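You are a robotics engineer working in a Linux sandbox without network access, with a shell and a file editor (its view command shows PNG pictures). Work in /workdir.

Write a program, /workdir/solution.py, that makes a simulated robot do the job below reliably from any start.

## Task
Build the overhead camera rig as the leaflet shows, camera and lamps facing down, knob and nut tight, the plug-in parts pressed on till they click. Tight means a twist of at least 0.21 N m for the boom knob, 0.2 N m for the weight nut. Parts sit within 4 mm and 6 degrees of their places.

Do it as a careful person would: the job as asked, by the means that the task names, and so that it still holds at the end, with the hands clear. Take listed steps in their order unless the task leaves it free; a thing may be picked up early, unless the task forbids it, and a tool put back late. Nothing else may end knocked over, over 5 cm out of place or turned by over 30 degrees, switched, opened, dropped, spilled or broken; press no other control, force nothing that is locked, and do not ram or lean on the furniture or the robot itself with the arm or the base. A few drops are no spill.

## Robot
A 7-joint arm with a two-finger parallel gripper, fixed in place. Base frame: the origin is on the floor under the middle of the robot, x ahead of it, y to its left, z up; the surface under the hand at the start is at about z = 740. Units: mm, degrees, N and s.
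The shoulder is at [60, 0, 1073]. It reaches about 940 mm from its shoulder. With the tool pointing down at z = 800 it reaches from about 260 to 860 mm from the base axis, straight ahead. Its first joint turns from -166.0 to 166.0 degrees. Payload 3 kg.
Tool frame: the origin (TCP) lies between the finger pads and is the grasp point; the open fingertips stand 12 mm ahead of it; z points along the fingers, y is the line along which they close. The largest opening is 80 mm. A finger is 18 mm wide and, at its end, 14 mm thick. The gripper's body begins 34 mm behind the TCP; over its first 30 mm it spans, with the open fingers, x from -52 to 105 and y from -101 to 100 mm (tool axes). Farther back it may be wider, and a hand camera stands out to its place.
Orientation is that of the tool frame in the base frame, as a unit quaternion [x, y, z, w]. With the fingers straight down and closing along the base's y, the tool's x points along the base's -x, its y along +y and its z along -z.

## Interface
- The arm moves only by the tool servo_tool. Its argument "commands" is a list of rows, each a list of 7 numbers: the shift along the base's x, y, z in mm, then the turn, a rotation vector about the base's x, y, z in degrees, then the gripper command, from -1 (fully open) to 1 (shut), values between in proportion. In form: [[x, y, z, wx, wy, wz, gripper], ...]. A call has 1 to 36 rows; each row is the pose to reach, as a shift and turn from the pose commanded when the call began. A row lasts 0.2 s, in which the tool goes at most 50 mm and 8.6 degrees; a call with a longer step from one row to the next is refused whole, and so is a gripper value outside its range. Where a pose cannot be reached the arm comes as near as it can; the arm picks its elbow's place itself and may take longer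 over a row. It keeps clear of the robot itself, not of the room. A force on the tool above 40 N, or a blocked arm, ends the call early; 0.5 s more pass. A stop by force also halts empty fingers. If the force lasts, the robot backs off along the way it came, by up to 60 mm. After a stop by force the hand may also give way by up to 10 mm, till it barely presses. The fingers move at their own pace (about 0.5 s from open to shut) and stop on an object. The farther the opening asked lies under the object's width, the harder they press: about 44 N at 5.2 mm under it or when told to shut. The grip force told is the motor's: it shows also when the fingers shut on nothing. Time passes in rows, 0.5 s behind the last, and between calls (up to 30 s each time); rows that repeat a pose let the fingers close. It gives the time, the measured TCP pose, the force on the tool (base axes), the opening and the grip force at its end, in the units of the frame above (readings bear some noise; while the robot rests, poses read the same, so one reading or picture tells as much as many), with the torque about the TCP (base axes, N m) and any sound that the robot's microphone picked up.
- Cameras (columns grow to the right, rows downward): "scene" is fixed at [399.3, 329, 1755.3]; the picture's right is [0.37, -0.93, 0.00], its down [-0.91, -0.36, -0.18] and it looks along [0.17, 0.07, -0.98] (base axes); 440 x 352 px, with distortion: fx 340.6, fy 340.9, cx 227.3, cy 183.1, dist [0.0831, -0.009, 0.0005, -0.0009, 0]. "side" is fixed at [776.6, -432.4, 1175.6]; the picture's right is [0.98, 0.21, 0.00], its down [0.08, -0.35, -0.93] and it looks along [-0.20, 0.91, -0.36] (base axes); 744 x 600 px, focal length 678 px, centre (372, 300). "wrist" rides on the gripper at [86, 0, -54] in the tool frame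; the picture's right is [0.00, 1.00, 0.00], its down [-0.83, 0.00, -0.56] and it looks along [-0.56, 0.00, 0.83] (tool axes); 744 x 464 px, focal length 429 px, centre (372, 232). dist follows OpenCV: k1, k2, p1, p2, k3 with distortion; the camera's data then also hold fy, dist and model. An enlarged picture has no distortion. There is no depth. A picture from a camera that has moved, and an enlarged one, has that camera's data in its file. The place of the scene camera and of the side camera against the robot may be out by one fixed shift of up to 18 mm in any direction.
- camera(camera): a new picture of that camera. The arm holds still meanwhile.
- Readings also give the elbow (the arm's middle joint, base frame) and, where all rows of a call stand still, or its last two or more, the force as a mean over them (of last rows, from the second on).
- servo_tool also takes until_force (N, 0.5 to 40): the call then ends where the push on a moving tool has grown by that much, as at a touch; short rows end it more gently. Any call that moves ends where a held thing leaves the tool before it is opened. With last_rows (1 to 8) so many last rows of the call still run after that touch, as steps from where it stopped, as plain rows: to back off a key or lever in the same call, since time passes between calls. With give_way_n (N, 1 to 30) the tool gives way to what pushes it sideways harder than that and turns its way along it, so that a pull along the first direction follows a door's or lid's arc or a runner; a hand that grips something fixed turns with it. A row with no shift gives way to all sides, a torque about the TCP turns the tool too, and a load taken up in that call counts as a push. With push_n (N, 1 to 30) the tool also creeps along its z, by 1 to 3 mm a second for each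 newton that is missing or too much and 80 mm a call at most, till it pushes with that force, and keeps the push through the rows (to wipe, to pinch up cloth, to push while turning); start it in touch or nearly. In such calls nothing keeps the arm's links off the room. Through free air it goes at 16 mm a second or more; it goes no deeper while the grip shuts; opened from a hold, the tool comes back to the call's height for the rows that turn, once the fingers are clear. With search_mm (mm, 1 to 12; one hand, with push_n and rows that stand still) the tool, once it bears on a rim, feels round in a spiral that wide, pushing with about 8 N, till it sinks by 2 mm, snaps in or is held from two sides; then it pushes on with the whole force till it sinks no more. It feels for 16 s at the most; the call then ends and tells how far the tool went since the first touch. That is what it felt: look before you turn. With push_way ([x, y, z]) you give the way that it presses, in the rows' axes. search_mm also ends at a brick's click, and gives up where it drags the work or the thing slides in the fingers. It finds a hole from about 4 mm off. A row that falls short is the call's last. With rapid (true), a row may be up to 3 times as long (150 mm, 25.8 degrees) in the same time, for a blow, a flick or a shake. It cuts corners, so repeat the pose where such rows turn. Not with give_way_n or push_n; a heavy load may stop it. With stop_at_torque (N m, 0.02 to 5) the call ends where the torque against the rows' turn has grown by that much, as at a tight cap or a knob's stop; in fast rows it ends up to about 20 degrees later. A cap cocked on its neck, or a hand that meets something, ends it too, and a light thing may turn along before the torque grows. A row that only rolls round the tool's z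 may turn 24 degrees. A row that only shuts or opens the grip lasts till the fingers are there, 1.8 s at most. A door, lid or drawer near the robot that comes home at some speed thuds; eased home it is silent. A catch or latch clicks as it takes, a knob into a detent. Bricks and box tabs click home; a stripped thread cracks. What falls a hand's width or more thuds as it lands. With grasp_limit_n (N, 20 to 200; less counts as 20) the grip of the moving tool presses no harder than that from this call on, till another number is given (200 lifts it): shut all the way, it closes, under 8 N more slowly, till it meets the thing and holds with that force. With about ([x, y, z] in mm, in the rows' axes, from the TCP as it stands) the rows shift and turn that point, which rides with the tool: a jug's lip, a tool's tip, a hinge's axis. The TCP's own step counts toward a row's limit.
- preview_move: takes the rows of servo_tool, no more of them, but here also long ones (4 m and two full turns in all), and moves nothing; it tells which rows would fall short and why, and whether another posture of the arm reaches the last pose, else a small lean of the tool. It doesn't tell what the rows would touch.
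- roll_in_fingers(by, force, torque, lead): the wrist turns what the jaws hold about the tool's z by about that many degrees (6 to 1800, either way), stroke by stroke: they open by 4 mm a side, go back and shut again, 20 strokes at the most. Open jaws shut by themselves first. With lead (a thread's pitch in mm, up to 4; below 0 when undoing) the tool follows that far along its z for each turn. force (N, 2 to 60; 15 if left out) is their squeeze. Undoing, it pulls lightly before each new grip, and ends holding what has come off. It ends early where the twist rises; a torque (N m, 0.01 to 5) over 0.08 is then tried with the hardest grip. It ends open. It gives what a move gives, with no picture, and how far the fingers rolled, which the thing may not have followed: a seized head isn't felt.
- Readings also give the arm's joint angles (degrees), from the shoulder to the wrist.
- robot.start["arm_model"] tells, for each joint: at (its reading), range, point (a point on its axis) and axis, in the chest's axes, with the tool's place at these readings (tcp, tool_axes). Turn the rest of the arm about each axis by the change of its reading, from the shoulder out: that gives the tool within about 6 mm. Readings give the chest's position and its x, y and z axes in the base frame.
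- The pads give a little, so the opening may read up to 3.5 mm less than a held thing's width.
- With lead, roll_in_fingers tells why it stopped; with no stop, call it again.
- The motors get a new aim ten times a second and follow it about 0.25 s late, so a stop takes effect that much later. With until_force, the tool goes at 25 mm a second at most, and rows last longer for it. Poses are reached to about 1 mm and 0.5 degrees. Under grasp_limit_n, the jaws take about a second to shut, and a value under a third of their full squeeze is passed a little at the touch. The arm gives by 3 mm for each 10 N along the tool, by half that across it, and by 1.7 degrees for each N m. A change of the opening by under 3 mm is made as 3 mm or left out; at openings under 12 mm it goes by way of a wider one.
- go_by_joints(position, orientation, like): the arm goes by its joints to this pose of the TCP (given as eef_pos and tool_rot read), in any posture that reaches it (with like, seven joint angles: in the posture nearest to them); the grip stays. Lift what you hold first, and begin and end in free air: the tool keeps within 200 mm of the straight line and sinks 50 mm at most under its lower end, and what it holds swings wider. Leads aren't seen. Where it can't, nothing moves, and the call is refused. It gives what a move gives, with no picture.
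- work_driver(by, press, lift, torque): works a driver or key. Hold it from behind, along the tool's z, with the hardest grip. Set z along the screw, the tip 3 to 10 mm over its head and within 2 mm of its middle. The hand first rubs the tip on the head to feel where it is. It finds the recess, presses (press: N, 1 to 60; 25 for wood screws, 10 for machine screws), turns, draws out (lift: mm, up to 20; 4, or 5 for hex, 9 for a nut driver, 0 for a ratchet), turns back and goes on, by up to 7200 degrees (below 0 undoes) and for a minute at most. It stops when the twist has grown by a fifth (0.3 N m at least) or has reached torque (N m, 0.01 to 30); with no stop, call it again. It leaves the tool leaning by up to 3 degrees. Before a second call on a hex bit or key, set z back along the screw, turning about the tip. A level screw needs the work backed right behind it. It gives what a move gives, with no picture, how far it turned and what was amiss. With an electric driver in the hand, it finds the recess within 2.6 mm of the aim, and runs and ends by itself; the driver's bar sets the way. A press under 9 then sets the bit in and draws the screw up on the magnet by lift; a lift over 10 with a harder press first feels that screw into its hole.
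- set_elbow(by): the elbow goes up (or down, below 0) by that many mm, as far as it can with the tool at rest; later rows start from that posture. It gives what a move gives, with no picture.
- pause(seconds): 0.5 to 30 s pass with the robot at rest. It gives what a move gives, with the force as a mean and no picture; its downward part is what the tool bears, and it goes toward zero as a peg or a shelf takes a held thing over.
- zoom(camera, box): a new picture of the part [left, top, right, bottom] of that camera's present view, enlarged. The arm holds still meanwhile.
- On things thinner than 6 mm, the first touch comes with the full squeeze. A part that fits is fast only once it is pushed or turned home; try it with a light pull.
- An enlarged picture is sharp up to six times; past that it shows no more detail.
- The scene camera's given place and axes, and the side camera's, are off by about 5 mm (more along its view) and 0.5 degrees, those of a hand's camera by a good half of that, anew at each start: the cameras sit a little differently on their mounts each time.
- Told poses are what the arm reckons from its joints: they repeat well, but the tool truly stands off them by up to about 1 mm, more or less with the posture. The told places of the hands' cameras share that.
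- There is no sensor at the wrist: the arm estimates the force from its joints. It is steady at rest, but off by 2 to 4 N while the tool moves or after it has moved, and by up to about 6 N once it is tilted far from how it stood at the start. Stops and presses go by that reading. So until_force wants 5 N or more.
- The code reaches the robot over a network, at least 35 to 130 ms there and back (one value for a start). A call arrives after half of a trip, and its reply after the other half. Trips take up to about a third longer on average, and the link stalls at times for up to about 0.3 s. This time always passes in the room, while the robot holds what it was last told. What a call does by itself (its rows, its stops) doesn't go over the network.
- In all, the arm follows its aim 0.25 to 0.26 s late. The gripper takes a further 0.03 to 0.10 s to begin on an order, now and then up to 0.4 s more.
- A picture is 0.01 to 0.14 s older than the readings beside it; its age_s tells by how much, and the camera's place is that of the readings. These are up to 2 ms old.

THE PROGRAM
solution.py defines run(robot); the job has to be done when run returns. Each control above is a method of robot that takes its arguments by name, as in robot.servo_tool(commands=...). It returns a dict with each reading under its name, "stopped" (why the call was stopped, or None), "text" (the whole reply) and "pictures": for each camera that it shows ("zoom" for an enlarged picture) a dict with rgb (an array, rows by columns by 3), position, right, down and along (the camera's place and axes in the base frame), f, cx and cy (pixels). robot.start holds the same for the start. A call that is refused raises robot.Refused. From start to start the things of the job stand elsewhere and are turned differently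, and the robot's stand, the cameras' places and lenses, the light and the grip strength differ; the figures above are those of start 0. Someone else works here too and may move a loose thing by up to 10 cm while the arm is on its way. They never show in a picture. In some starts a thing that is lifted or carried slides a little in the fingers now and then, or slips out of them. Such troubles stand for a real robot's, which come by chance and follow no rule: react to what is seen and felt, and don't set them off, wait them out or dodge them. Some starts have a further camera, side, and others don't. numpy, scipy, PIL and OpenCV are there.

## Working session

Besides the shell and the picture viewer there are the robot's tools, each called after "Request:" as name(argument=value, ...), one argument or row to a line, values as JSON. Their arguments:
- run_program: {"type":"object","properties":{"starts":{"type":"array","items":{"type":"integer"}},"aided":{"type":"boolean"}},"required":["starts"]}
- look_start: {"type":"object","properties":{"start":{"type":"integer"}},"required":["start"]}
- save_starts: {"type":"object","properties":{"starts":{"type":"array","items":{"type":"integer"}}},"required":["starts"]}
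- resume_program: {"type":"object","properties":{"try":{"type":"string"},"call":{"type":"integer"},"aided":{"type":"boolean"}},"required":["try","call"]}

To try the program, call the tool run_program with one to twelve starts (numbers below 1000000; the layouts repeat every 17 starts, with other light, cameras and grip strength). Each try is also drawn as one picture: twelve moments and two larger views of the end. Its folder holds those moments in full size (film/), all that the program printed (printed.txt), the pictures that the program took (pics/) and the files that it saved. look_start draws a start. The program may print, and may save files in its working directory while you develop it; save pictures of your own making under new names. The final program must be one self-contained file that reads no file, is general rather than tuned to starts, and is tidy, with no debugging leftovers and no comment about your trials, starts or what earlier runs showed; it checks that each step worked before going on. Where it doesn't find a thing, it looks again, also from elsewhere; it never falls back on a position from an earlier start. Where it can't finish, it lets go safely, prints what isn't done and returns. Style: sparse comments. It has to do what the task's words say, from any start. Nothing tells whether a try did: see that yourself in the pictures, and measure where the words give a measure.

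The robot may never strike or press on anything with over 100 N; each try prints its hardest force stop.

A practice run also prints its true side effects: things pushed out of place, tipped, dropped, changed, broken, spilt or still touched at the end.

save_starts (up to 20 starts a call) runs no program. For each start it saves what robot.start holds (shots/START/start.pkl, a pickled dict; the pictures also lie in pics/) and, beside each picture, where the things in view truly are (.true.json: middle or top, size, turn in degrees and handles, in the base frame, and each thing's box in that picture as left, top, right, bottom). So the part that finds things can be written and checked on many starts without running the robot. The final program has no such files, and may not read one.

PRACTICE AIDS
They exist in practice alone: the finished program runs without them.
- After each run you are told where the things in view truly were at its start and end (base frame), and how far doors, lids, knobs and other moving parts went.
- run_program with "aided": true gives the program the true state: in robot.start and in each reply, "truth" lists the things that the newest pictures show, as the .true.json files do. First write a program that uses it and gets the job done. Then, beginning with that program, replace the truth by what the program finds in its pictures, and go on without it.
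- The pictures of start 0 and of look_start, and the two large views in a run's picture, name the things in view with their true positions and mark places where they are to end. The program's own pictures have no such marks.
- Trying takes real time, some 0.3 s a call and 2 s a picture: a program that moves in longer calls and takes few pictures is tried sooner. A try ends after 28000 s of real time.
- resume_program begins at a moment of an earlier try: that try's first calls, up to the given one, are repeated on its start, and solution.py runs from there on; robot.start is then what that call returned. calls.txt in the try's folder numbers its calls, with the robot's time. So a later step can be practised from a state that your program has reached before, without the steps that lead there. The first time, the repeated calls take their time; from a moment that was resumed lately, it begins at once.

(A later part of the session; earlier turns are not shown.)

```bash
cd /workdir && ls -la . dev && wc -l dev/*.py
```

```text
.:
total 60
drwxr-xr-x  7 agent agent  4096 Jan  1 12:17 .
drwxr-xr-x 22 root  root   4096 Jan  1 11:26 ..
drwxr-xr-x  2 agent agent  4096 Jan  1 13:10 dev
-rw-r--r--  1 agent agent   590 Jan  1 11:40 mont.py
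drwxr-xr-x  2 agent agent  4096 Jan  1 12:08 pics
drwxr-xr-x 27 agent agent  4096 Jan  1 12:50 runs
drwxr-xr-x 19 agent agent  4096 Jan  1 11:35 shots
-rw-r--r--  1 agent agent   145 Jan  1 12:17 sl.sh
-rw-r--r--  1 agent agent 20053 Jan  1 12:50 solution.py
drwxr-xr-x  3 agent agent  4096 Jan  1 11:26 start0

dev:
total 216
drwxr-xr-x 2 agent agent  4096 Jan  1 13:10 .
drwxr-xr-x 7 agent agent  4096 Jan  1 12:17 ..
-rw-r--r-- 1 agent agent  7668 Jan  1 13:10 a_geom.py
-rw-r--r-- 1 agent agent  7201 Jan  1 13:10 b_view.py
-rw-r--r-- 1 agent agent  4795 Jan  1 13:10 c_parts.py
-rw-r--r-- 1 agent agent  3265 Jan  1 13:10 d_kin.py
-rw-r--r-- 1 agent agent  2370 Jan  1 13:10 dbg.py
-rw-r--r-- 1 agent agent  2985 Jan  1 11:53 dims.py
-rw-r--r-- 1 agent agent   806 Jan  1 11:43 e1.py
-rw-r--r-- 1 agent agent  2998 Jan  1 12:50 e10.py
-rw-r--r-- 1 agent agent  1751 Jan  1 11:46 e2.py
-rw-r--r-- 1 agent agent   994 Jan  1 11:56 e3.py
-rw-r--r-- 1 agent agent  1141 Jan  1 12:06 e4.py
-rw-r--r-- 1 agent agent  2528 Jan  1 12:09 e5.py
-rw-r--r-- 1 agent agent  2579 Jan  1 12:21 e5h.py
-rw-r--r-- 1 agent agent   328 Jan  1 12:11 e6.py
-rw-r--r-- 1 agent agent  1255 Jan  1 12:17 e7.py
-rw-r--r-- 1 agent agent  1552 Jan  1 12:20 e8.py
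-rw-r--r-- 1 agent agent  1254 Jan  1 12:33 e9.py
-rw-r--r-- 1 agent agent  4304 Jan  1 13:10 g_find.py
-rw-r--r-- 1 agent agent  1996 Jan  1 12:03 lay.py
-rw-r--r-- 1 agent agent 40696 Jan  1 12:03 layouts.pkl
-rw-r--r-- 1 agent agent 10014 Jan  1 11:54 par.pkl
-rw-r--r-- 1 agent agent 10216 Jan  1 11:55 par2.pkl
-rw-r--r-- 1 agent agent   905 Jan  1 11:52 t1.py
-rw-r--r-- 1 agent agent  1540 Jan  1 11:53 t2.py
-rw-r--r-- 1 agent agent  4138 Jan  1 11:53 t3.py
-rw-r--r-- 1 agent agent  1496 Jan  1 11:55 t4.py
-rw-r--r-- 1 agent agent  1269 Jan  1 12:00 t5.py
-rw-r--r-- 1 agent agent   721 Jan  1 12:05 t6.py
-rw-r--r-- 1 agent agent  1039 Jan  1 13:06 t7.py
-rw-r--r-- 1 agent agent   938 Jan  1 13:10 t8.py
-rw-r--r-- 1 agent agent  1710 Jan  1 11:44 t_ik.py
-rw-r--r-- 1 agent agent  2024 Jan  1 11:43 x0.py
-rw-r--r-- 1 agent agent  4328 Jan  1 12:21 x1.py
  205 dev/a_geom.py
  135 dev/b_view.py
   88 dev/c_parts.py
   65 dev/d_kin.py
   34 dev/dbg.py
   46 dev/dims.py
   16 dev/e1.py
   38 dev/e10.py
   30 dev/e2.py
   20 dev/e3.py
   18 dev/e4.py
   39 dev/e5.py
   38 dev/e5h.py
    6 dev/e6.py
   19 dev/e7.py
   26 dev/e8.py
   19 dev/e9.py
   88 dev/g_find.py
   32 dev/lay.py
   15 dev/t1.py
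   19 dev/t2.py
   75 dev/t3.py
   19 dev/t4.py
   20 dev/t5.py
   11 dev/t6.py
   18 dev/t7.py
   15 dev/t8.py
   27 dev/t_ik.py
   35 dev/x0.py
   68 dev/x1.py
 1284 total
```

```bash
cd /workdir/dev && cat a_geom.py b_view.py
```

```text
import functools
import itertools

import cv2
import numpy as np
from scipy.spatial.transform import Rotation

X, Y, Z = np.eye(3)


def unit(v):
    return v / (np.linalg.norm(v, axis=-1, keepdims=True) + 1e-12)


def turn(axis, degrees):
    return cv2.Rodrigues(np.radians(degrees) * np.asarray(axis, float))[0]


def rotvec(R):
    return np.degrees(cv2.Rodrigues(np.ascontiguousarray(R[:3, :3]))[0].ravel())


def pose(p=(0, 0, 0), R=None):
    T = np.eye(4)
    T[:3, 3] = p
    if R is not None:
        T[:3, :3] = R
    return T


def inv(T):
    return pose(-T[:3, :3].T @ T[:3, 3], T[:3, :3].T)


def apply(T, P):
    return np.asarray(P, float) @ T[:3, :3].T + T[:3, 3]


def shifted(T, d):
    return pose(T[:3, 3] + d, T[:3, :3])


def nudged(T, d, about):
    """T shifted by d[:3] and turned by the rotation vector d[3:] about a point."""
    R = turn(d[3:], 1)
    return pose(about + d[:3] + R @ (T[:3, 3] - about), R @ T[:3, :3])


def gap(A, B):
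    """Distance and angle between two poses."""
    return np.linalg.norm(A[:3, 3] - B[:3, 3]), np.linalg.norm(rotvec(A[:3, :3] @ B[:3, :3].T))


def between(A, B, s):
    R = turn(rotvec(B[:3, :3] @ A[:3, :3].T), s) @ A[:3, :3]
    return pose(A[:3, 3] + s * (B[:3, 3] - A[:3, 3]), R)


def lean(way):
    """The angle of a direction from the upright."""
    return np.degrees(np.arccos(np.clip(way[..., 2], -1, 1)))


def spins(axis, radians):
    K = np.cross(np.eye(3), axis)
    a = np.asarray(radians)[..., None, None]
    return np.eye(3) + np.sin(a) * K + (1 - np.cos(a)) * (K @ K)


def spread(length, step, least=1):
    n = max(least, int(round(length / step)))
    return (np.arange(n) + 0.5) / n


class Block:
    """A box along its owner's axes."""

    def __init__(self, x, y, z, paint=None, hole=None):
        spans = [s if np.ndim(s) else (-s / 2, s / 2) for s in (x, y, z)]
        self.lo, self.hi = np.array(spans, float).T
        self.paint, self.hole = paint, hole
        self.planes = np.vstack([np.c_[np.eye(3), -self.hi], np.c_[-np.eye(3), self.lo]])
        self.corners = np.array(list(itertools.product(*spans)), float)

    def creases(self, step):
        size, out = self.hi - self.lo, []
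        for a, i, j in itertools.product(range(3), (0, 1), (0, 1)):
            if size[a] > 3:
                u = np.roll([[s, i, j] for s in spread(size[a], step, 2)], a, axis=1)
                out.append(np.c_[self.lo + u * size, np.tile(np.eye(3)[a], (len(u), 1))])
        return np.vstack(out)

    def outline(self, eye, step):
        return np.zeros((0, 6))

    def skin(self, step):
        size, out = self.hi - self.lo, []
        for a, side in itertools.product(range(3), (0, 1)):
            grid = itertools.product([side], spread(size[(a + 1) % 3], step), spread(size[(a + 2) % 3], step))
            u = np.roll(list(grid), a, axis=1)
            out.append(np.c_[self.lo + u * size, np.tile(np.eye(3)[a] * (2 * side - 1), (len(u), 1))])
        return np.vstack(out)


class Rod:
    """An upright cylinder, or a cone if the diameter is a pair."""

    def __init__(self, diameter, z, paint=None, hole=None, at=(0, 0), rims=(0, 1)):
        self.r, self.z = np.broadcast_to(diameter, 2) / 2, np.array(z, float)
        self.at, self.paint, self.hole, self.rims = np.array([*at, 0.0]), paint, hole, rims
        self.slope = (self.r[1] - self.r[0]) / (z[1] - z[0])
        n = self.spokes(np.arange(32) / 32) - self.slope * Z
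        side = np.c_[n, -(n @ (self.at + z[0] * Z)) - self.r[0] * 0.997] / np.hypot(1, self.slope)
        self.planes = np.vstack([side, [0, 0, 1, -z[1]], [0, 0, -1, z[0]]])
        self.corners = np.vstack([self.at + h * Z + r * self.spokes(np.arange(16) / 16) for h, r in zip(z, self.r)])
        self.lo, self.hi = self.corners.min(axis=0), self.corners.max(axis=0)

    @staticmethod
    def spokes(turns):
        a = 2 * np.pi * np.asarray(turns)
        return np.c_[np.cos(a), np.sin(a), 0 * a]

    def creases(self, step):
        out = [np.zeros((0, 6))]
        for i in self.rims:
            d = self.spokes(spread(2 * np.pi * self.r[i], step, 12))
            out.append(np.c_[self.at + self.z[i] * Z + self.r[i] * d, np.cross(Z, d)])
        return np.vstack(out)

    def outline(self, eye, step):
        e, out = eye - self.at, [np.zeros((0, 6))]
        c = (self.r[0] + self.slope * (e[2] - self.z[0])) / max(np.hypot(e[0], e[1]), 1e-6)
        for sign in (-1, 1) if abs(c) < 0.98 else ():
            d = self.spokes([(np.arctan2(e[1], e[0]) + sign * np.arccos(c)) / (2 * np.pi)])
            a, b = self.at + np.outer(self.z, Z) + self.r[:, None] * d
            s = spread(np.linalg.norm(b - a), step)[:, None]
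            out.append(np.c_[a + s * (b - a), np.tile(unit(b - a), (len(s), 1))])
        return np.vstack(out)

    def skin(self, step):
        out = []
        for s in spread(np.hypot(np.ptp(self.z), np.ptp(self.r)), step):
            r, z = np.interp(s, (0, 1), self.r), np.interp(s, (0, 1), self.z)
            d = self.spokes(spread(2 * np.pi * r, step, 6))
            out.append(np.c_[self.at + z * Z + r * d, unit(d - self.slope * Z)])
        for i in (0, 1):
            for r in spread(self.r[i], step) * self.r[i]:
                d = self.spokes(spread(2 * np.pi * r, step, 3))
                out.append(np.c_[self.at + self.z[i] * Z + r * d, np.tile((2 * i - 1) * Z, (len(d), 1))])
        return np.vstack(out)


def depth_in(solid, P):
    return -(P @ solid.planes[:, :3].T + solid.planes[:, 3]).max(axis=1)


def crossing(planes, P, D):
    """The stretch of each ray P + t D that lies within a convex solid."""
    height, rate = P @ planes[:, :3].T + planes[:, 3], D @ planes[:, :3].T
    rate = np.where(np.abs(rate) < 1e-9, 1e-9, rate)
    t = -height / rate
    return np.where(rate < 0, t, 0).max(axis=1).clip(0), np.where(rate > 0, t, 1e6).min(axis=1)


class Shape:
    """A thing made of convex solids, each with one hole at most."""

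    def __init__(self, *solids, step=2.0):
        self.solids, self.step = solids, step
        holes = [s.hole for s in solids if s.hole]
        self.creases = np.vstack([s.creases(step) for s in (*solids, *holes)])
        skins, self.paints = [], []
        for s in solids:
            skin = s.skin(max(4.0, 1.5 * step))
            keep = self.depth(skin[:, :3] + 0.5 * skin[:, 3:]) < 0
            if s.hole:
                keep &= depth_in(s.hole, skin[:, :3]) < -0.5
            skins.append(skin[keep])
            self.paints += [s.paint] * keep.sum()
        self.skin, self.paints = np.vstack(skins), np.array(self.paints)
        self.cloud = np.vstack([self.creases[::2, :3], self.skin[::2, :3]])
        self.corners = np.vstack([s.corners for s in solids])
        lo, hi = self.corners.min(axis=0), self.corners.max(axis=0)
        self.middle, self.size = (lo + hi) / 2, hi - lo
        self.radius = np.linalg.norm(self.corners - self.middle, axis=1).max()

    def hides(self, P, eye, slack=0.4):
        D, far = unit(eye - P), np.linalg.norm(eye - P, axis=1)
        hidden = np.zeros(len(P), bool)
        for s in self.solids:
            a, b = crossing(s.planes, P, D)
            b = np.minimum(b, far)
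            through = b - a
            if s.hole:
                c, d = crossing(s.hole.planes, P, D)
                through -= (np.minimum(b, d) - np.maximum(a, c)).clip(0)
            hidden |= through > slack
        return hidden

    def edges(self, eye):
        E = np.vstack([self.creases] + [s.outline(eye, self.step) for s in self.solids])
        return E[~self.hides(E[:, :3], eye)]

    def depth(self, P):
        return np.max([depth_in(s, P) for s in self.solids], axis=0)


PAINTS = ("black", "grey", "steel", "white", "blue", "green", "orange", "brass", "red", "wood")


def above(x, limit, width):
    return 0.5 + 0.5 * np.tanh((x - limit) / width)


class View:
    """A picture with its camera's pose (x right, y down, z along) and what blocks the sight."""

    def __init__(self, picture, camera, blinds=()):
        self.rgb = np.ascontiguousarray(picture["rgb"], np.uint8)
        self.f, self.centre = picture["f"], np.array([picture["cx"], picture["cy"]]) - 0.5
        self.camera, self.eye, self.blinds = camera, camera[:3, 3], list(blinds)
        self.tone = cv2.GaussianBlur(np.log(self.rgb.astype(np.float32) + 25), (0, 0), 1.0)

    def paints(self):
        """How much each pixel looks like each paint; the table top sets the tint and the brightness."""
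        r, g, b = np.log(cv2.GaussianBlur(self.rgb.astype(np.float32), (0, 0), 0.8) + 8).transpose(2, 0, 1)
        r, b = r - g, b - g
        wood = (np.abs(r - 0.29) < 0.16) & (np.abs(b + 0.35) < 0.12) & (self.cover(self.blinds) == 0)
        if wood.mean() > 0.03:
            r, b = r - np.median(r[wood]) + 0.27, b - np.median(b[wood]) - 0.345
        g = g - (np.median(g[wood]) if wood.mean() > 0.03 else 4.8)
        plain = above(b - r, -0.4, 0.07) * above(r, -0.27, 0.07) * above(-b, -0.27, 0.07) * above(b, -0.3, 0.07)
        return np.array([
            plain * above(-g, 0.25, 0.2), plain * above(-g, -0.35, 0.2), plain * above(g, -0.6, 0.25),
            plain * above(g, -0.3, 0.25), above(b, 0.2, 0.08) * above(-r, 0.2, 0.1),
            above(-r, 0.22, 0.08) * above(-b, 0.1, 0.08), above(r, 0.54, 0.07) * above(-b, 0.45, 0.1),
            above(-b, 0.62, 0.08) * above(-r, -0.6, 0.08), above(r, 0.65, 0.1) * above(b, -0.45, 0.1),
            above(-np.hypot(r - 0.28, b + 0.35), -0.17, 0.03)], np.float32)

    def cover(self, items, grow=1):
        """The pixels that these things take up."""
        mask = np.zeros(self.rgb.shape[:2], np.uint8)
        for shape, T in items:
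            for solid in shape.solids:
                uv, z = self.project(apply(T, solid.corners))
                if z.min() > 5:
                    cv2.fillConvexPoly(mask, cv2.convexHull(np.round(uv).astype(np.int32)), 1)
        return cv2.dilate(mask, np.ones((2 * grow + 1,) * 2))

    def flatten(self, image, origin, across, along, size):
        """The image as it falls on a plane, which is given by a corner and the steps of its two axes."""
        K = np.array([[self.f, 0, self.centre[0]], [0, self.f, self.centre[1]], [0, 0, 1]])
        H = K @ self.camera[:3, :3].T @ np.c_[across, along, origin - self.eye]
        return cv2.warpPerspective(image, H, size, flags=cv2.INTER_LINEAR | cv2.WARP_INVERSE_MAP)

    def project(self, P):
        Q = (P - self.eye) @ self.camera[:3, :3]
        z = np.maximum(Q[..., 2], 1.0)
        return self.centre + self.f * Q[..., :2] / z[..., None], z

    def sees(self, P, others=(), border=4):
        uv, z = self.project(P)
        ok = (z > 20) & np.all((uv > border) & (uv < np.array(self.rgb.shape[1::-1]) - border), axis=1)
        ray = unit(P - self.eye)
        for shape, T in (*self.blinds, *others):
            to = apply(T, shape.middle) - self.eye
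            near = np.flatnonzero(ok & (to @ to - (ray @ to) ** 2 < (shape.radius + 2) ** 2))
            if len(near):
                ok[near] = ~shape.hides(apply(inv(T), P[near]), apply(inv(T), self.eye))
        return ok

    def edges(self, shape, T, others=()):
        """Points of the shape's visible edges, and the normals of their planes of sight."""
        E = shape.edges(apply(inv(T), self.eye))
        P = apply(T, E[:, :3])
        N = np.cross(unit(P - self.eye), E[:, 3:] @ T[:3, :3].T)
        ok = (np.linalg.norm(N, axis=1) > 0.3) & self.sees(P, others)
        return P[ok], unit(N[ok])

    def steps(self, P, N, reach):
        """Where, in mm along N, the picture has sharp steps near each point, and how clear they are."""
        uv, z = self.project(P)
        n = self.project(P + 0.1 * N)[0] - uv
        t = unit(self.project(P + 0.1 * unit(np.cross(N, P - self.eye)))[0] - uv)
        across = np.c_[-t[:, 1], t[:, 0]]
        scale = 10 * np.sum(n * across, axis=1)
        half = int(reach * np.median(np.abs(scale))) + 7
        k = np.arange(-half, half + 1)
        profile = 0
        for side in np.linspace(-1, 1, 5) * min(3, 2 * np.median(np.abs(scale))):
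            at = ((uv + side * t)[:, None] + k[None, :, None] * across[:, None]).astype(np.float32)
            profile += cv2.remap(self.tone, at[..., 0], at[..., 1], cv2.INTER_LINEAR, None, cv2.BORDER_REPLICATE)
        slope = np.gradient(profile / 5, axis=1)
        sharp = np.linalg.norm(slope - 0.7 * cv2.blur(slope, (11, 1)), axis=2)
        a, b, c = sharp[:, :-2], sharp[:, 1:-1], sharp[:, 2:]
        peak = (b >= a) & (b > c) & (b >= 0.35 * cv2.dilate(b, np.ones((1, 11))))
        fine = np.clip(0.5 * (a - c) / np.minimum(a - 2 * b + c, -1e-6), -0.5, 0.5)
        clear = peak * b ** 2 / (b ** 2 + 0.02 ** 2)
        best = np.argsort(-clear, axis=1)[:, :8]
        offset = (k[1:-1] + fine) / scale[:, None]
        return np.take_along_axis(offset, best, 1), np.take_along_axis(clear, best, 1)


def sightings(items, views, reach, others=(), within=None):
    """Edge points of the items in all views, with their normals and the picture's steps near them."""
    found = [(np.zeros((0, 3)), np.zeros((0, 3)), np.zeros((0, 8)), np.zeros((0, 8)))]
    for view, item in itertools.product(views, items):
        P, N = view.edges(*item, [*others, *(i for i in items if i is not item)])
        if within:
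            near = np.linalg.norm(P - within[0], axis=1) < within[1]
            P, N = P[near], N[near]
        if len(P) > 2:
            found.append((P, N, *view.steps(P, N, reach)))
    return [np.vstack(column) for column in zip(*found)]


def fit(items, views, slack, others=(), sigmas=(1.5, 0.7, 0.35), axes=np.eye(3), within=None):
    """The rigid motion that lays the items on the pictures' edges, and the share of edges that agree.

    slack holds the expected error along and about the axes; within, a point and a radius, limits the edges used.
    """
    basis = np.kron(np.eye(2), axes) * np.asarray(slack, float)
    about = within[0] if within else apply(items[0][1], items[0][0].middle)
    D, x, score = np.eye(4), np.zeros(6), 0.0
    for sigma in sigmas:
        P, N, offset, clear = sightings([(s, D @ T) for s, T in items], views, 2.5 * sigma, others, within)
        if len(P) < 12:
            return np.eye(4), 0.0
        J = np.c_[N, np.radians(np.cross(P - apply(D, about), N))] @ basis
        dx = np.zeros(6)
        for _ in range(10):
            vote = clear * np.exp(-0.5 * ((offset - (J @ dx)[:, None]) / sigma) ** 2)
            total = vote.sum(axis=1)
            weighted = J.T * total / (total + 0.3) * 0.25 / sigma ** 2
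            aim = (vote * offset).sum(axis=1) / (total + 1e-9)
            dx = np.linalg.solve(weighted @ J + np.eye(6), weighted @ aim - x)
        x = x + dx
        D, score = nudged(np.eye(4), basis @ x, about), vote.max(axis=1).mean()
    return D, score
```

```bash
cd /workdir/dev && cat c_parts.py d_kin.py g_find.py
```

```text
def boom_shape():
    solids = [
        Rod(30, (0, 13.6), "grey", at=(-70, 0)),
        Rod(7.8, (13.6, 55), at=(-70, 0)),
        Block((-59, -16), 19.8, (0, 13.6), "grey"),
        Block(32, 32, (0, 19.6), "grey", Block(13.5, 13.5, (-0.01, 19.61))),
        Block((16, 101), 19.8, (0, 13.6), "grey"),
        Rod(5.5, (13.6, 24.2), at=(62, 0)),
        Block((101, 169), 51.4, (0, 3.8), "grey", Rod(35, (-0.01, 3.81), at=(135, 0))),
        Block((101, 169), 51.4, (3.8, 13.5), "grey", Block((104.2, 165.8), 45.4, (3.79, 13.51))),
    ]
    for side in (-1, 1):
        at = (135, 62 * side)
        solids.append(Rod(42.7, (0, 11.5), "grey", Rod(33.2, (-0.01, 11.51), at=at), at=at))
        solids.append(Block((127, 143), sorted((25.7 * side, 42 * side)), (0, 11), "grey"))
    return Shape(*solids, step=2.5)


def blind(diameter, depth):
    return Rod(diameter, (-0.01, depth), rims=(0,))


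class Kind:
    """A sort of part.

    symmetry: equal turns about z (0: round). tilts: the turns (axis, degrees) in which it can rest.
    grips: the closing axis, the width, and the faces' span along the other two axes.
    skirt: the height that the fingers must keep above at its seat.
    """

    def __init__(self, name, shape, symmetry, paint, tilts, grips, skirt=2.0, joint="loose"):
        self.name, self.shape, self.symmetry, self.paint = name, shape, symmetry, paint
        self.grips, self.skirt, self.joint = grips, skirt, joint
        self.rests = [self.resting(turn(*tilt)) for tilt in tilts]

    def resting(self, R, floor=0.0):
        """The pose in which it lies on a floor, turned by R, with its middle over the origin."""
        return pose(np.r_[-(R @ self.shape.middle)[:2], floor - (self.shape.corners @ R[2]).min()], R)

    def alike(self, step=15):
        return [pose(R=turn(Z, a)) for a in np.arange(0, 360, 360 / self.symmetry if self.symmetry else step)]


UP, SIDE, FLANK, OVER = (Z, 0), (Y, 90), (X, 90), (X, 180)
AXIS = (0, 0)

BASE = Kind("base", Shape(
    Rod(130, (0, 15.7), "black"), Rod((130, 122.2), (15.7, 20), "black", rims=(1,)),
    Block(18, 18, (20, 40.6), "steel"), step=2.5),
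    4, "black", [UP], [(1, 18, (-8, 8), (22, 40))])
THICK = Kind("thick pole", Shape(
    Block(27, 27, (0, 85), "blue", Block(18.6, 18.6, (-0.01, 23))), Block(15.2, 15.2, (85, 104), "steel")),
    4, "blue", [SIDE, UP], [(1, 27, (-12, 12), (25, 84))], joint="snap")
THIN = Kind("thin pole", Shape(
    Block(23, 23, (0, 79.7), "steel", Block(15.8, 15.8, (-0.01, 21))), Block(13, 13, (79.7, 98.3), "steel"),
    Rod(8, (98.3, 111.8), "steel")),
    4, "steel", [UP, SIDE], [(1, 23, (-10, 10), (25, 79))], joint="snap")
BOOM = Kind("boom", boom_shape(), 1, "grey", [UP], [
    (1, 32, (-15, 15), (1, 19)), (1, 20, (27, 90), (1, 13)), (1, 20, (-46, -27), (1, 13))])
KNOB = Kind("boom knob", Shape(Rod(33, (0, 17), "orange", blind(9, 14)), step=1.5),
            0, "orange", [UP, OVER, SIDE], [(1, 33, AXIS, (1, 17)), (2, 18, (-10, 10), (-10, 10))], 3, "screw")
WEIGHT = Kind("counterweight", Shape(
    Rod(39.8, (0, 8.8), "steel", Rod(9.3, (-0.01, 8.81))),
    Rod((39.8, 38.4), (8.8, 10), "steel", Rod((9.3, 11.4), (8.79, 10.01), rims=(1,)), rims=(1,)), step=1.5),
    0, "steel", [UP], [(1, 40, AXIS, (0, 10))], 1.5)
NUT = Kind("weight nut", Shape(Rod(27, (0, 15.9), "brass", blind(9, 13)), step=1.5),
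           0, "brass", [UP, OVER, SIDE], [(1, 27, AXIS, (1, 16)), (2, 17, (-8, 8), (-8, 8))], 3, "screw")
CAMERA = Kind("camera", Shape(
    Rod(31, (0, 13), "black"), Block(58, 41.2, (13, 37.3), "black"),
    Block(41.9, 29.6, (37.3, 42), "black", Block(36.7, 24.6, (38, 42.01)))),
    2, "black", [UP, OVER, FLANK, SIDE], [(1, 43, (-24, 24), (14, 37)), (0, 59, (-17, 17), (14, 37))], 24.5)
BATTERY = Kind("battery", Shape(
    Block(36, 24, (0, 17.6), "green"), Block(33.4, 21.4, (17.6, 19), "green"), step=1.5),
    2, "green", [UP, OVER, FLANK, SIDE], [(1, 24, (-17, 17), (1, 17)), (0, 36, (-11, 11), (1, 17))], 7, "snap")
LAMP = Kind("lamp", Shape(
    Rod(31.6, (0, 13.7), "white"), Rod(40.2, (13.7, 27.7), "white"),
    Rod((40.2, 36.2), (27.7, 30), "white", rims=(1,)), Rod(12, (30, 30.2), rims=(1,)), step=1.5),
    0, "white", [UP, OVER, SIDE], [(1, 40, AXIS, (14, 28)), (2, 30, (-10, 10), (-10, 10))], 16)
MICROPHONE = Kind("microphone", Shape(
    Rod(19.7, (0, 30), "black", blind(6.5, 12)), Rod(14, (30, 45.5), "steel"),
    Rod((14, 10), (45.5, 47.6), "steel", rims=(1,)), step=1.5),
    0, "black", [SIDE, UP], [(1, 20, AXIS, (1, 29)), (2, 48, (-4, 4), (-4, 4))], joint="snap")
WINDSHIELD = Kind("windshield", Shape(
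    Rod(28, (0, 17.5), "red", blind(15, 17)), Rod((28, 25.2), (17.5, 24.4), "red", rims=()),
    Rod((25.2, 13.2), (24.4, 30), "red", rims=()), step=1.5),
    0, "red", [UP, SIDE], [(1, 28, AXIS, (1, 19))], joint="snap")


UPPER, FORE, PALM = np.array([[82.5, 0, 316], [-82.5, 0, 384], [-88, 0, 207]])
FORE_BALLS = np.array([[0, 75, 0, 58], [0, 85, -80, 45], [0, 45, -160, 55], [0, 0, -240, 65], [0, 0, -350, 90]])
PALM_BALLS = np.array([[0, -25, 0, 60], [-45, -10, 0, 60], [-88, 0, 0, 58], [-88, 0, 60, 50]])
DOWN = np.diag([-1.0, 1.0, -1.0])


class Chain:
    """The arm's kinematics."""

    def __init__(self, start):
        model = start["arm_model"]
        self.shoulder = np.add(start["chest position"], model["point"][0])
        self.low, self.high = np.array(model["range"], float).T

    def forward(self, q):
        """The tool's pose, and balls (x, y, z, radius) that fill the forearm and the wrist."""
        r = [turn(axis, a) for axis, a in zip((Z, Y, Z, Y, Z, Y, Z), q)]
        upper = r[0] @ r[1] @ r[2]
        fore = upper @ r[3] @ r[4]
        palm = fore @ r[5]
        wrist = self.shoulder + upper @ (UPPER + r[3] @ FORE)
        balls = np.vstack([FORE_BALLS[:, :3] @ fore.T, PALM_BALLS[:, :3] @ palm.T]) + wrist
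        return pose(wrist + palm @ PALM, palm @ r[6]), np.c_[balls, np.r_[FORE_BALLS[:, 3], PALM_BALLS[:, 3]]]

    def solutions(self, T):
        q7 = np.radians(np.arange(self.low[6] + 1, self.high[6], 2.5))
        palm = T[:3, :3] @ spins(Z, -q7)
        wrist = T[:3, 3] - self.shoulder - palm @ PALM
        a, b = np.linalg.norm(UPPER), np.linalg.norm(FORE)
        bend = (np.sum(wrist ** 2, axis=1) - a * a - b * b) / (2 * a * b)
        ok = np.abs(bend) < 1
        q7, palm, wrist = q7[ok], palm[ok], wrist[ok]
        q4 = np.arccos(bend[ok]) + np.arccos(UPPER @ FORE / (a * b))
        s4, s6 = spins(Y, -q4) @ UPPER + FORE, np.einsum("nij,ni->nj", palm, wrist)
        rise = s4[:, 2] / np.hypot(s6[:, 0], s6[:, 2])
        out = []
        for sign in (-1, 1):
            q6 = sign * np.arccos(rise.clip(-1, 1)) - np.arctan2(s6[:, 0], s6[:, 2])
            s5 = np.einsum("nij,nj->ni", spins(Y, q6), s6)
            q5 = np.arctan2(s4[:, 1], s4[:, 0]) - np.arctan2(s5[:, 1], s5[:, 0])
            upper = palm @ spins(Y, -q6) @ spins(Z, -q5) @ spins(Y, -q4)
            for s in (-1, 1):
                q1 = np.arctan2(s * upper[:, 1, 2], s * upper[:, 0, 2])
                q3 = np.arctan2(s * upper[:, 2, 1], -s * upper[:, 2, 0])
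                q = np.c_[q1, s * np.arccos(upper[:, 2, 2].clip(-1, 1)), q3, q4, q5, q6, q7]
                out.append(q[np.abs(rise) < 1])
        q = (np.degrees(np.vstack(out)) - self.low) % 360 + self.low
        return q[np.all(q < self.high, axis=1)]

    def strain(self, q):
        """How awkward postures are; above 10 they are too near a limit."""
        room = np.minimum(q - self.low, self.high - q)
        room[..., 3] = np.minimum(room[..., 3], q[..., 3] - 27)
        return np.sum((1 - room / 35).clip(0) ** 3, axis=-1) * 25 + (q[..., 2] / 45) ** 2 + (q[..., 4] / 70) ** 2

    def posture(self, T, near=None):
        """The easiest joint angles for a pose, or those nearest to given ones, and their strain."""
        q = self.solutions(T)
        if not len(q):
            return None, np.inf
        strain = self.strain(q)
        best = np.argmin(strain if near is None else strain + np.sum((q - near) ** 2, axis=1) / 15 ** 2)
        return q[best], strain[best]


def match(kind, rest, spots, layers):
    """How well the paints agree with a part at each of the spots (x, y, yaw in radians)."""
    shape = kind.shape
    normal = shape.skin[:, 3:] @ rest[:3, :3].T
    telling = np.flatnonzero((shape.paints != None) & (normal[:, 2] > np.where(shape.paints == "steel", 0.6, -0.5)))
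    telling = np.random.default_rng(0).permutation(telling)[:110]
    paint = np.array([PAINTS.index(p) for p in shape.paints[telling]])
    R = spins(Z, spots[:, 2]).transpose(0, 2, 1)
    P, N = apply(rest, shape.skin[telling, :3]) @ R + (spots * (1, 1, 0))[:, None], normal[telling] @ R
    hits, seen = 0, 0
    for view, free in layers:
        u, v = np.round(view.project(P)[0]).astype(int).transpose(2, 0, 1)
        u, v = u.clip(0, free.shape[1] - 1), v.clip(0, free.shape[0] - 1)
        weight = np.sum(N * unit(view.eye - P), axis=2).clip(0) * free[v, u]
        hits, seen = hits + (weight * view.paints[paint, v, u]).sum(axis=1), seen + weight.sum(axis=1)
    return hits / (seen + 0.04 * len(telling))


def uncovered(views, items):
    """Each view with the pixels that are not hidden by or given to these things."""
    layers = []
    for view in views:
        free = 1 - view.cover([*view.blinds, *items]).astype(np.float32)
        free[[0, -1]] = free[:, [0, -1]] = 0
        layers.append((view, free))
    return layers


def blobs(kind, rest, layers, centre, count):
    """Places where the part's paint shows in a patch of about its size."""
    shape, cell, size = kind.shape, 3.0, 400
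    tops = (shape.paints == kind.paint) & (shape.skin[:, 3:] @ rest[2, :3] > 0.6)
    P = apply(rest, shape.skin[tops, :3])
    corner = np.r_[centre[:2] - cell * size / 2, P[:, 2].mean()]
    plane = corner, cell * X, cell * Y, (size, size)
    hits = sum(v.flatten(v.paints[PAINTS.index(kind.paint)] * free, *plane) for v, free in layers)
    share = hits / (0.2 + sum(v.flatten(free, *plane) for v, free in layers))
    width = np.sqrt(P[:, :2].var(axis=0).sum()) / cell
    peak = cv2.GaussianBlur(share, (0, 0), 0.6 * width) - 0.8 * cv2.GaussianBlur(share, (0, 0), 1.5 * width)
    j, i = np.nonzero((peak >= cv2.dilate(peak, np.ones((2 * int(width) + 3,) * 2))) & (peak > 0.04))
    return (corner[:2] + cell * np.c_[i, j])[np.argsort(-peak[j, i])[:count]]


def settle_on(kind, rest, near, layers):
    """The spot near a place where the paints agree best with the part."""
    rng, reach = np.random.default_rng(0), 0.6 * kind.shape.radius
    many = 6000 if reach > 40 else 600
    spots = np.r_[near, 0] + rng.uniform(-1, 1, (many, 3)) * (reach, reach, np.pi)
    for scale in (0.2, 0.1, 0.05, 0.02):
        best = spots[np.argsort(-match(kind, rest, spots, layers))[:25]]
        spots = np.vstack([best, np.repeat(best, 12, 0) + rng.normal(size=(300, 3)) * scale * (reach, reach, 1.2)])
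    score = match(kind, rest, spots, layers)
    return spots[score.argmax()], score.max()


def placed(rest, spot):
    return pose((spot[0], spot[1], 0), spins(Z, spot[2])) @ rest


def polish(kind, T, views, others, sigmas, swings=(0,)):
    """The best fit of a resting part, tried from several turns about the upright."""
    tries = []
    for swing in swings:
        start = nudged(T, np.array([0, 0, 0, 0, 0, swing]), apply(T, kind.shape.middle))
        D, score = fit([(kind.shape, start)], views, (5, 5, 0.2, 0.05, 0.05, 8), others, sigmas)
        tries.append((score, D @ start))
    return max(tries, key=lambda t: t[0])


def swings(kind, T):
    if abs(T[2, 2]) < 0.7:
        return (0, 180, 12, -12, 192, 168) if kind.shape.size[2] > 45 else range(0, 360, 20)
    return {0: (0,), 1: (0,), 2: range(0, 180, 15), 4: range(0, 90, 15)}[kind.symmetry]


def sight(kind, rests, views, others, centre, count=4):
    """Possible poses of a part in the views, with the agreement of edges and of paints."""
    layers, found = uncovered(views, others), []
    for rest in rests:
        for near in blobs(kind, rest, layers, centre, count):
            spot, paint = settle_on(kind, rest, near, layers)
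            if paint > 0.4:
                T = placed(rest, spot)
                edge, T = polish(kind, T, views, others, (3, 1.6, 1), swings(kind, T))
                found.append((edge, match(kind, T, np.zeros((1, 3)), layers)[0], T))
    return found
```

```bash
cd /workdir/dev && cat dbg.py t8.py; cat ../sl.sh ../mont.py; ls ../runs; ls ../runs/007_start25 ../runs/007_start25/pics | head -60
```

```text
import pickle,glob,time
from PIL import Image
TILT=np.radians(34.24)
MOUNT=pose([86,0,-54],np.array([[0,1,0],[-np.cos(TILT),0,-np.sin(TILT)],[-np.sin(TILT),0,np.cos(TILT)]]).T)
def fing(op): return Shape(*[Block(22,sorted((s*op/2,s*(op/2+t))),z) for s in(-1,1) for t,z in((15,(-9,13)),(27,(-34,-9)))],step=30)
def loadview(name,err=(-1,1.2,-3)):
    p=pickle.load(open(name+'.pkl','rb')); p['rgb']=np.array(Image.open(name+'.png').convert('RGB'))
    if 'camera' in p:
        v=View(p,p['camera'],[(fingers(round(p['opening'])),p['tool'])]); v.tool=p['tool']; v.p=p; return v
    R=Rotation.from_matrix(np.c_[p['right'],p['down'],p['along']]).as_matrix()
    tool=pose(p['eef'],R@MOUNT[:3,:3].T); v=View(p,tool@shifted(MOUNT,err),[(fing(p['opening']),tool)]); v.tool=tool
    v.p=p; return v
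def draw(view,items,others=(),k=1,col=(0,255,0),im=None):
    if im is None: im=cv2.resize(view.rgb,None,fx=k,fy=k,interpolation=cv2.INTER_CUBIC)
    for shape,T in items:
        P,N=view.edges(shape,T,others)
        for u in view.project(P)[0]: cv2.circle(im,tuple(np.round(((u+.5)*k-.5)*16).astype(int)),12,col,-1,cv2.LINE_AA,4)
    return im
def tile(ims,n,out,w=None):
    if w: ims=[cv2.resize(i,(w,int(i.shape[0]*w/i.shape[1])),interpolation=cv2.INTER_AREA) for i in ims]
    H=max(i.shape[0] for i in ims);W=max(i.shape[1] for i in ims)
    M=np.zeros((H*((len(ims)+n-1)//n),W*n,3),np.uint8)
    for k,i in enumerate(ims): M[k//n*H:k//n*H+i.shape[0],k%n*W:k%n*W+i.shape[1]]=i
    Image.fromarray(M).save(out)
np.set_printoptions(precision=2,suppress=True,linewidth=160)
def kinds(): return {'rig base':BASE,'boom arm':BOOM,'thick pole':THICK,'small camera':CAMERA,'boom knob':KNOB,'camera battery':BATTERY,'foam windshield':WINDSHIELD,'weight nut':NUT,'puck lamp':LAMP,'counterweight':WEIGHT,'plug-in microphone':MICROPHONE,'thin pole':THIN}
def truepose(t):
    R=turn(Z,t['yaw'])@turn(Y,t['tilt']); off=np.array([42 if t['name']=='boom arm' else 0,0,t['size'][2]/2])
    return pose(np.array(t['centre'])-R@off,R)
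def layout(s): return [t for t in pickle.load(open('/workdir/dev/layouts.pkl','rb'))[s%17] if t['name'] in kinds()]
def err(kind,T,U):
    d=np.linalg.norm(apply(T,kind.shape.middle)-apply(U,kind.shape.middle))
    a=np.degrees(np.arccos(np.clip(T[:3,2]@U[:3,2],-1,1))) if not kind.symmetry else min(gap(T@S,U)[1] for S in kind.alike())
    return d,a
import sys
for f in('a_geom','b_view','c_parts','d_kin','g_find','dbg'): exec(open(f'dev/{f}.py').read())
for s in map(int,sys.argv[1:]):
    views=[loadview(f'runs/007_start{s}/ov{k}',(0,0,0)) for k in range(3)]
    L=layout(s); c=np.mean([t['centre'] for t in L],axis=0); others=[]; line=[]; t0=time.time()
    for name,kind in kinds().items():
        tr=[truepose(t) for t in L if t['name']==name]
        f=sight(kind,[shifted(kind.rests[0],740*Z)],views,others,c,3+len(tr))
        good=[];bad=[]
        for e,p,T in f:
            d,a=min(err(kind,T,U) for U in tr)
            (good if d<10 else bad).append(f'{e*100:.0f}/{p*100:.0f}'+(f'!{d:.0f},{a:.0f}' if d<10 and (d>6 or a>6) else ''))
            if d<10: others.append((kind.shape,T))
        line.append(f"{kind.name[:5]} {' '.join(good)}{' MISS' if len(good)<len(tr) else ''}"+(f" ({' '.join(bad)})" if bad else ''))
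    print(s,f'{time.time()-t0:.0f}s','|'.join(line))
d=$(ls -d runs/* | tail -1); grep -v drift $d/log.txt | sed 's/rig base \[648.0, -225.0, 761.0\] -93.0 0;//' | cut -c1-260; tail -1 $d/calls.txt
import sys
from PIL import Image, ImageDraw
def mont(files,out,n=3,w=600,label=True):
    ims=[Image.open(f).convert('RGB') for f in files]
    h=max(int(i.height*w/i.width) for i in ims)
    W=Image.new('RGB',(w*min(n,len(ims)),h*((len(ims)+n-1)//n)))
    for k,i in enumerate(ims):
        j=i.resize((w,int(i.height*w/i.width)),Image.LANCZOS)
        if label: ImageDraw.Draw(j).text((3,3),'/'.join(files[k].split('/')[-3:]),fill=(255,255,0))
        W.paste(j,(k%n*w,k//n*h))
    W.save(out)
if __name__=='__main__':
    mont(sys.argv[4:],sys.argv[1],int(sys.argv[2]),int(sys.argv[3]))
002_start0
003_start0
004_start10
005_start10
006_start10
007_start18
007_start19
007_start22
007_start24
007_start25
007_start26
007_start29
007_start30
007_start31
007_start33
008_start10
009_start10
010_start10
011_start10
012_start10
013_start10
014_start27
015_start27
016_start27
017_start27
../runs/007_start25:
calls.txt
film
film.png
fing0.pkl
fing0.png
fing30.pkl
fing30.png
fing60.pkl
fing60.png
ov0.pkl
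ov0.png
ov1.pkl
ov1.png
ov2.pkl
ov2.png
pics
printed.txt
scene.pkl
scene.png
solution.py

../runs/007_start25/pics:
000_scene.json
000_scene.png
000_side.json
000_side.png
000_wrist.json
000_wrist.png
003_wrist.json
003_wrist.png
006_wrist.json
006_wrist.png
008_wrist.json
008_wrist.png
010_zoom.json
010_zoom.png
013_zoom.json
013_zoom.png
015_zoom.json
015_zoom.png
016_scene.json
016_scene.png
```

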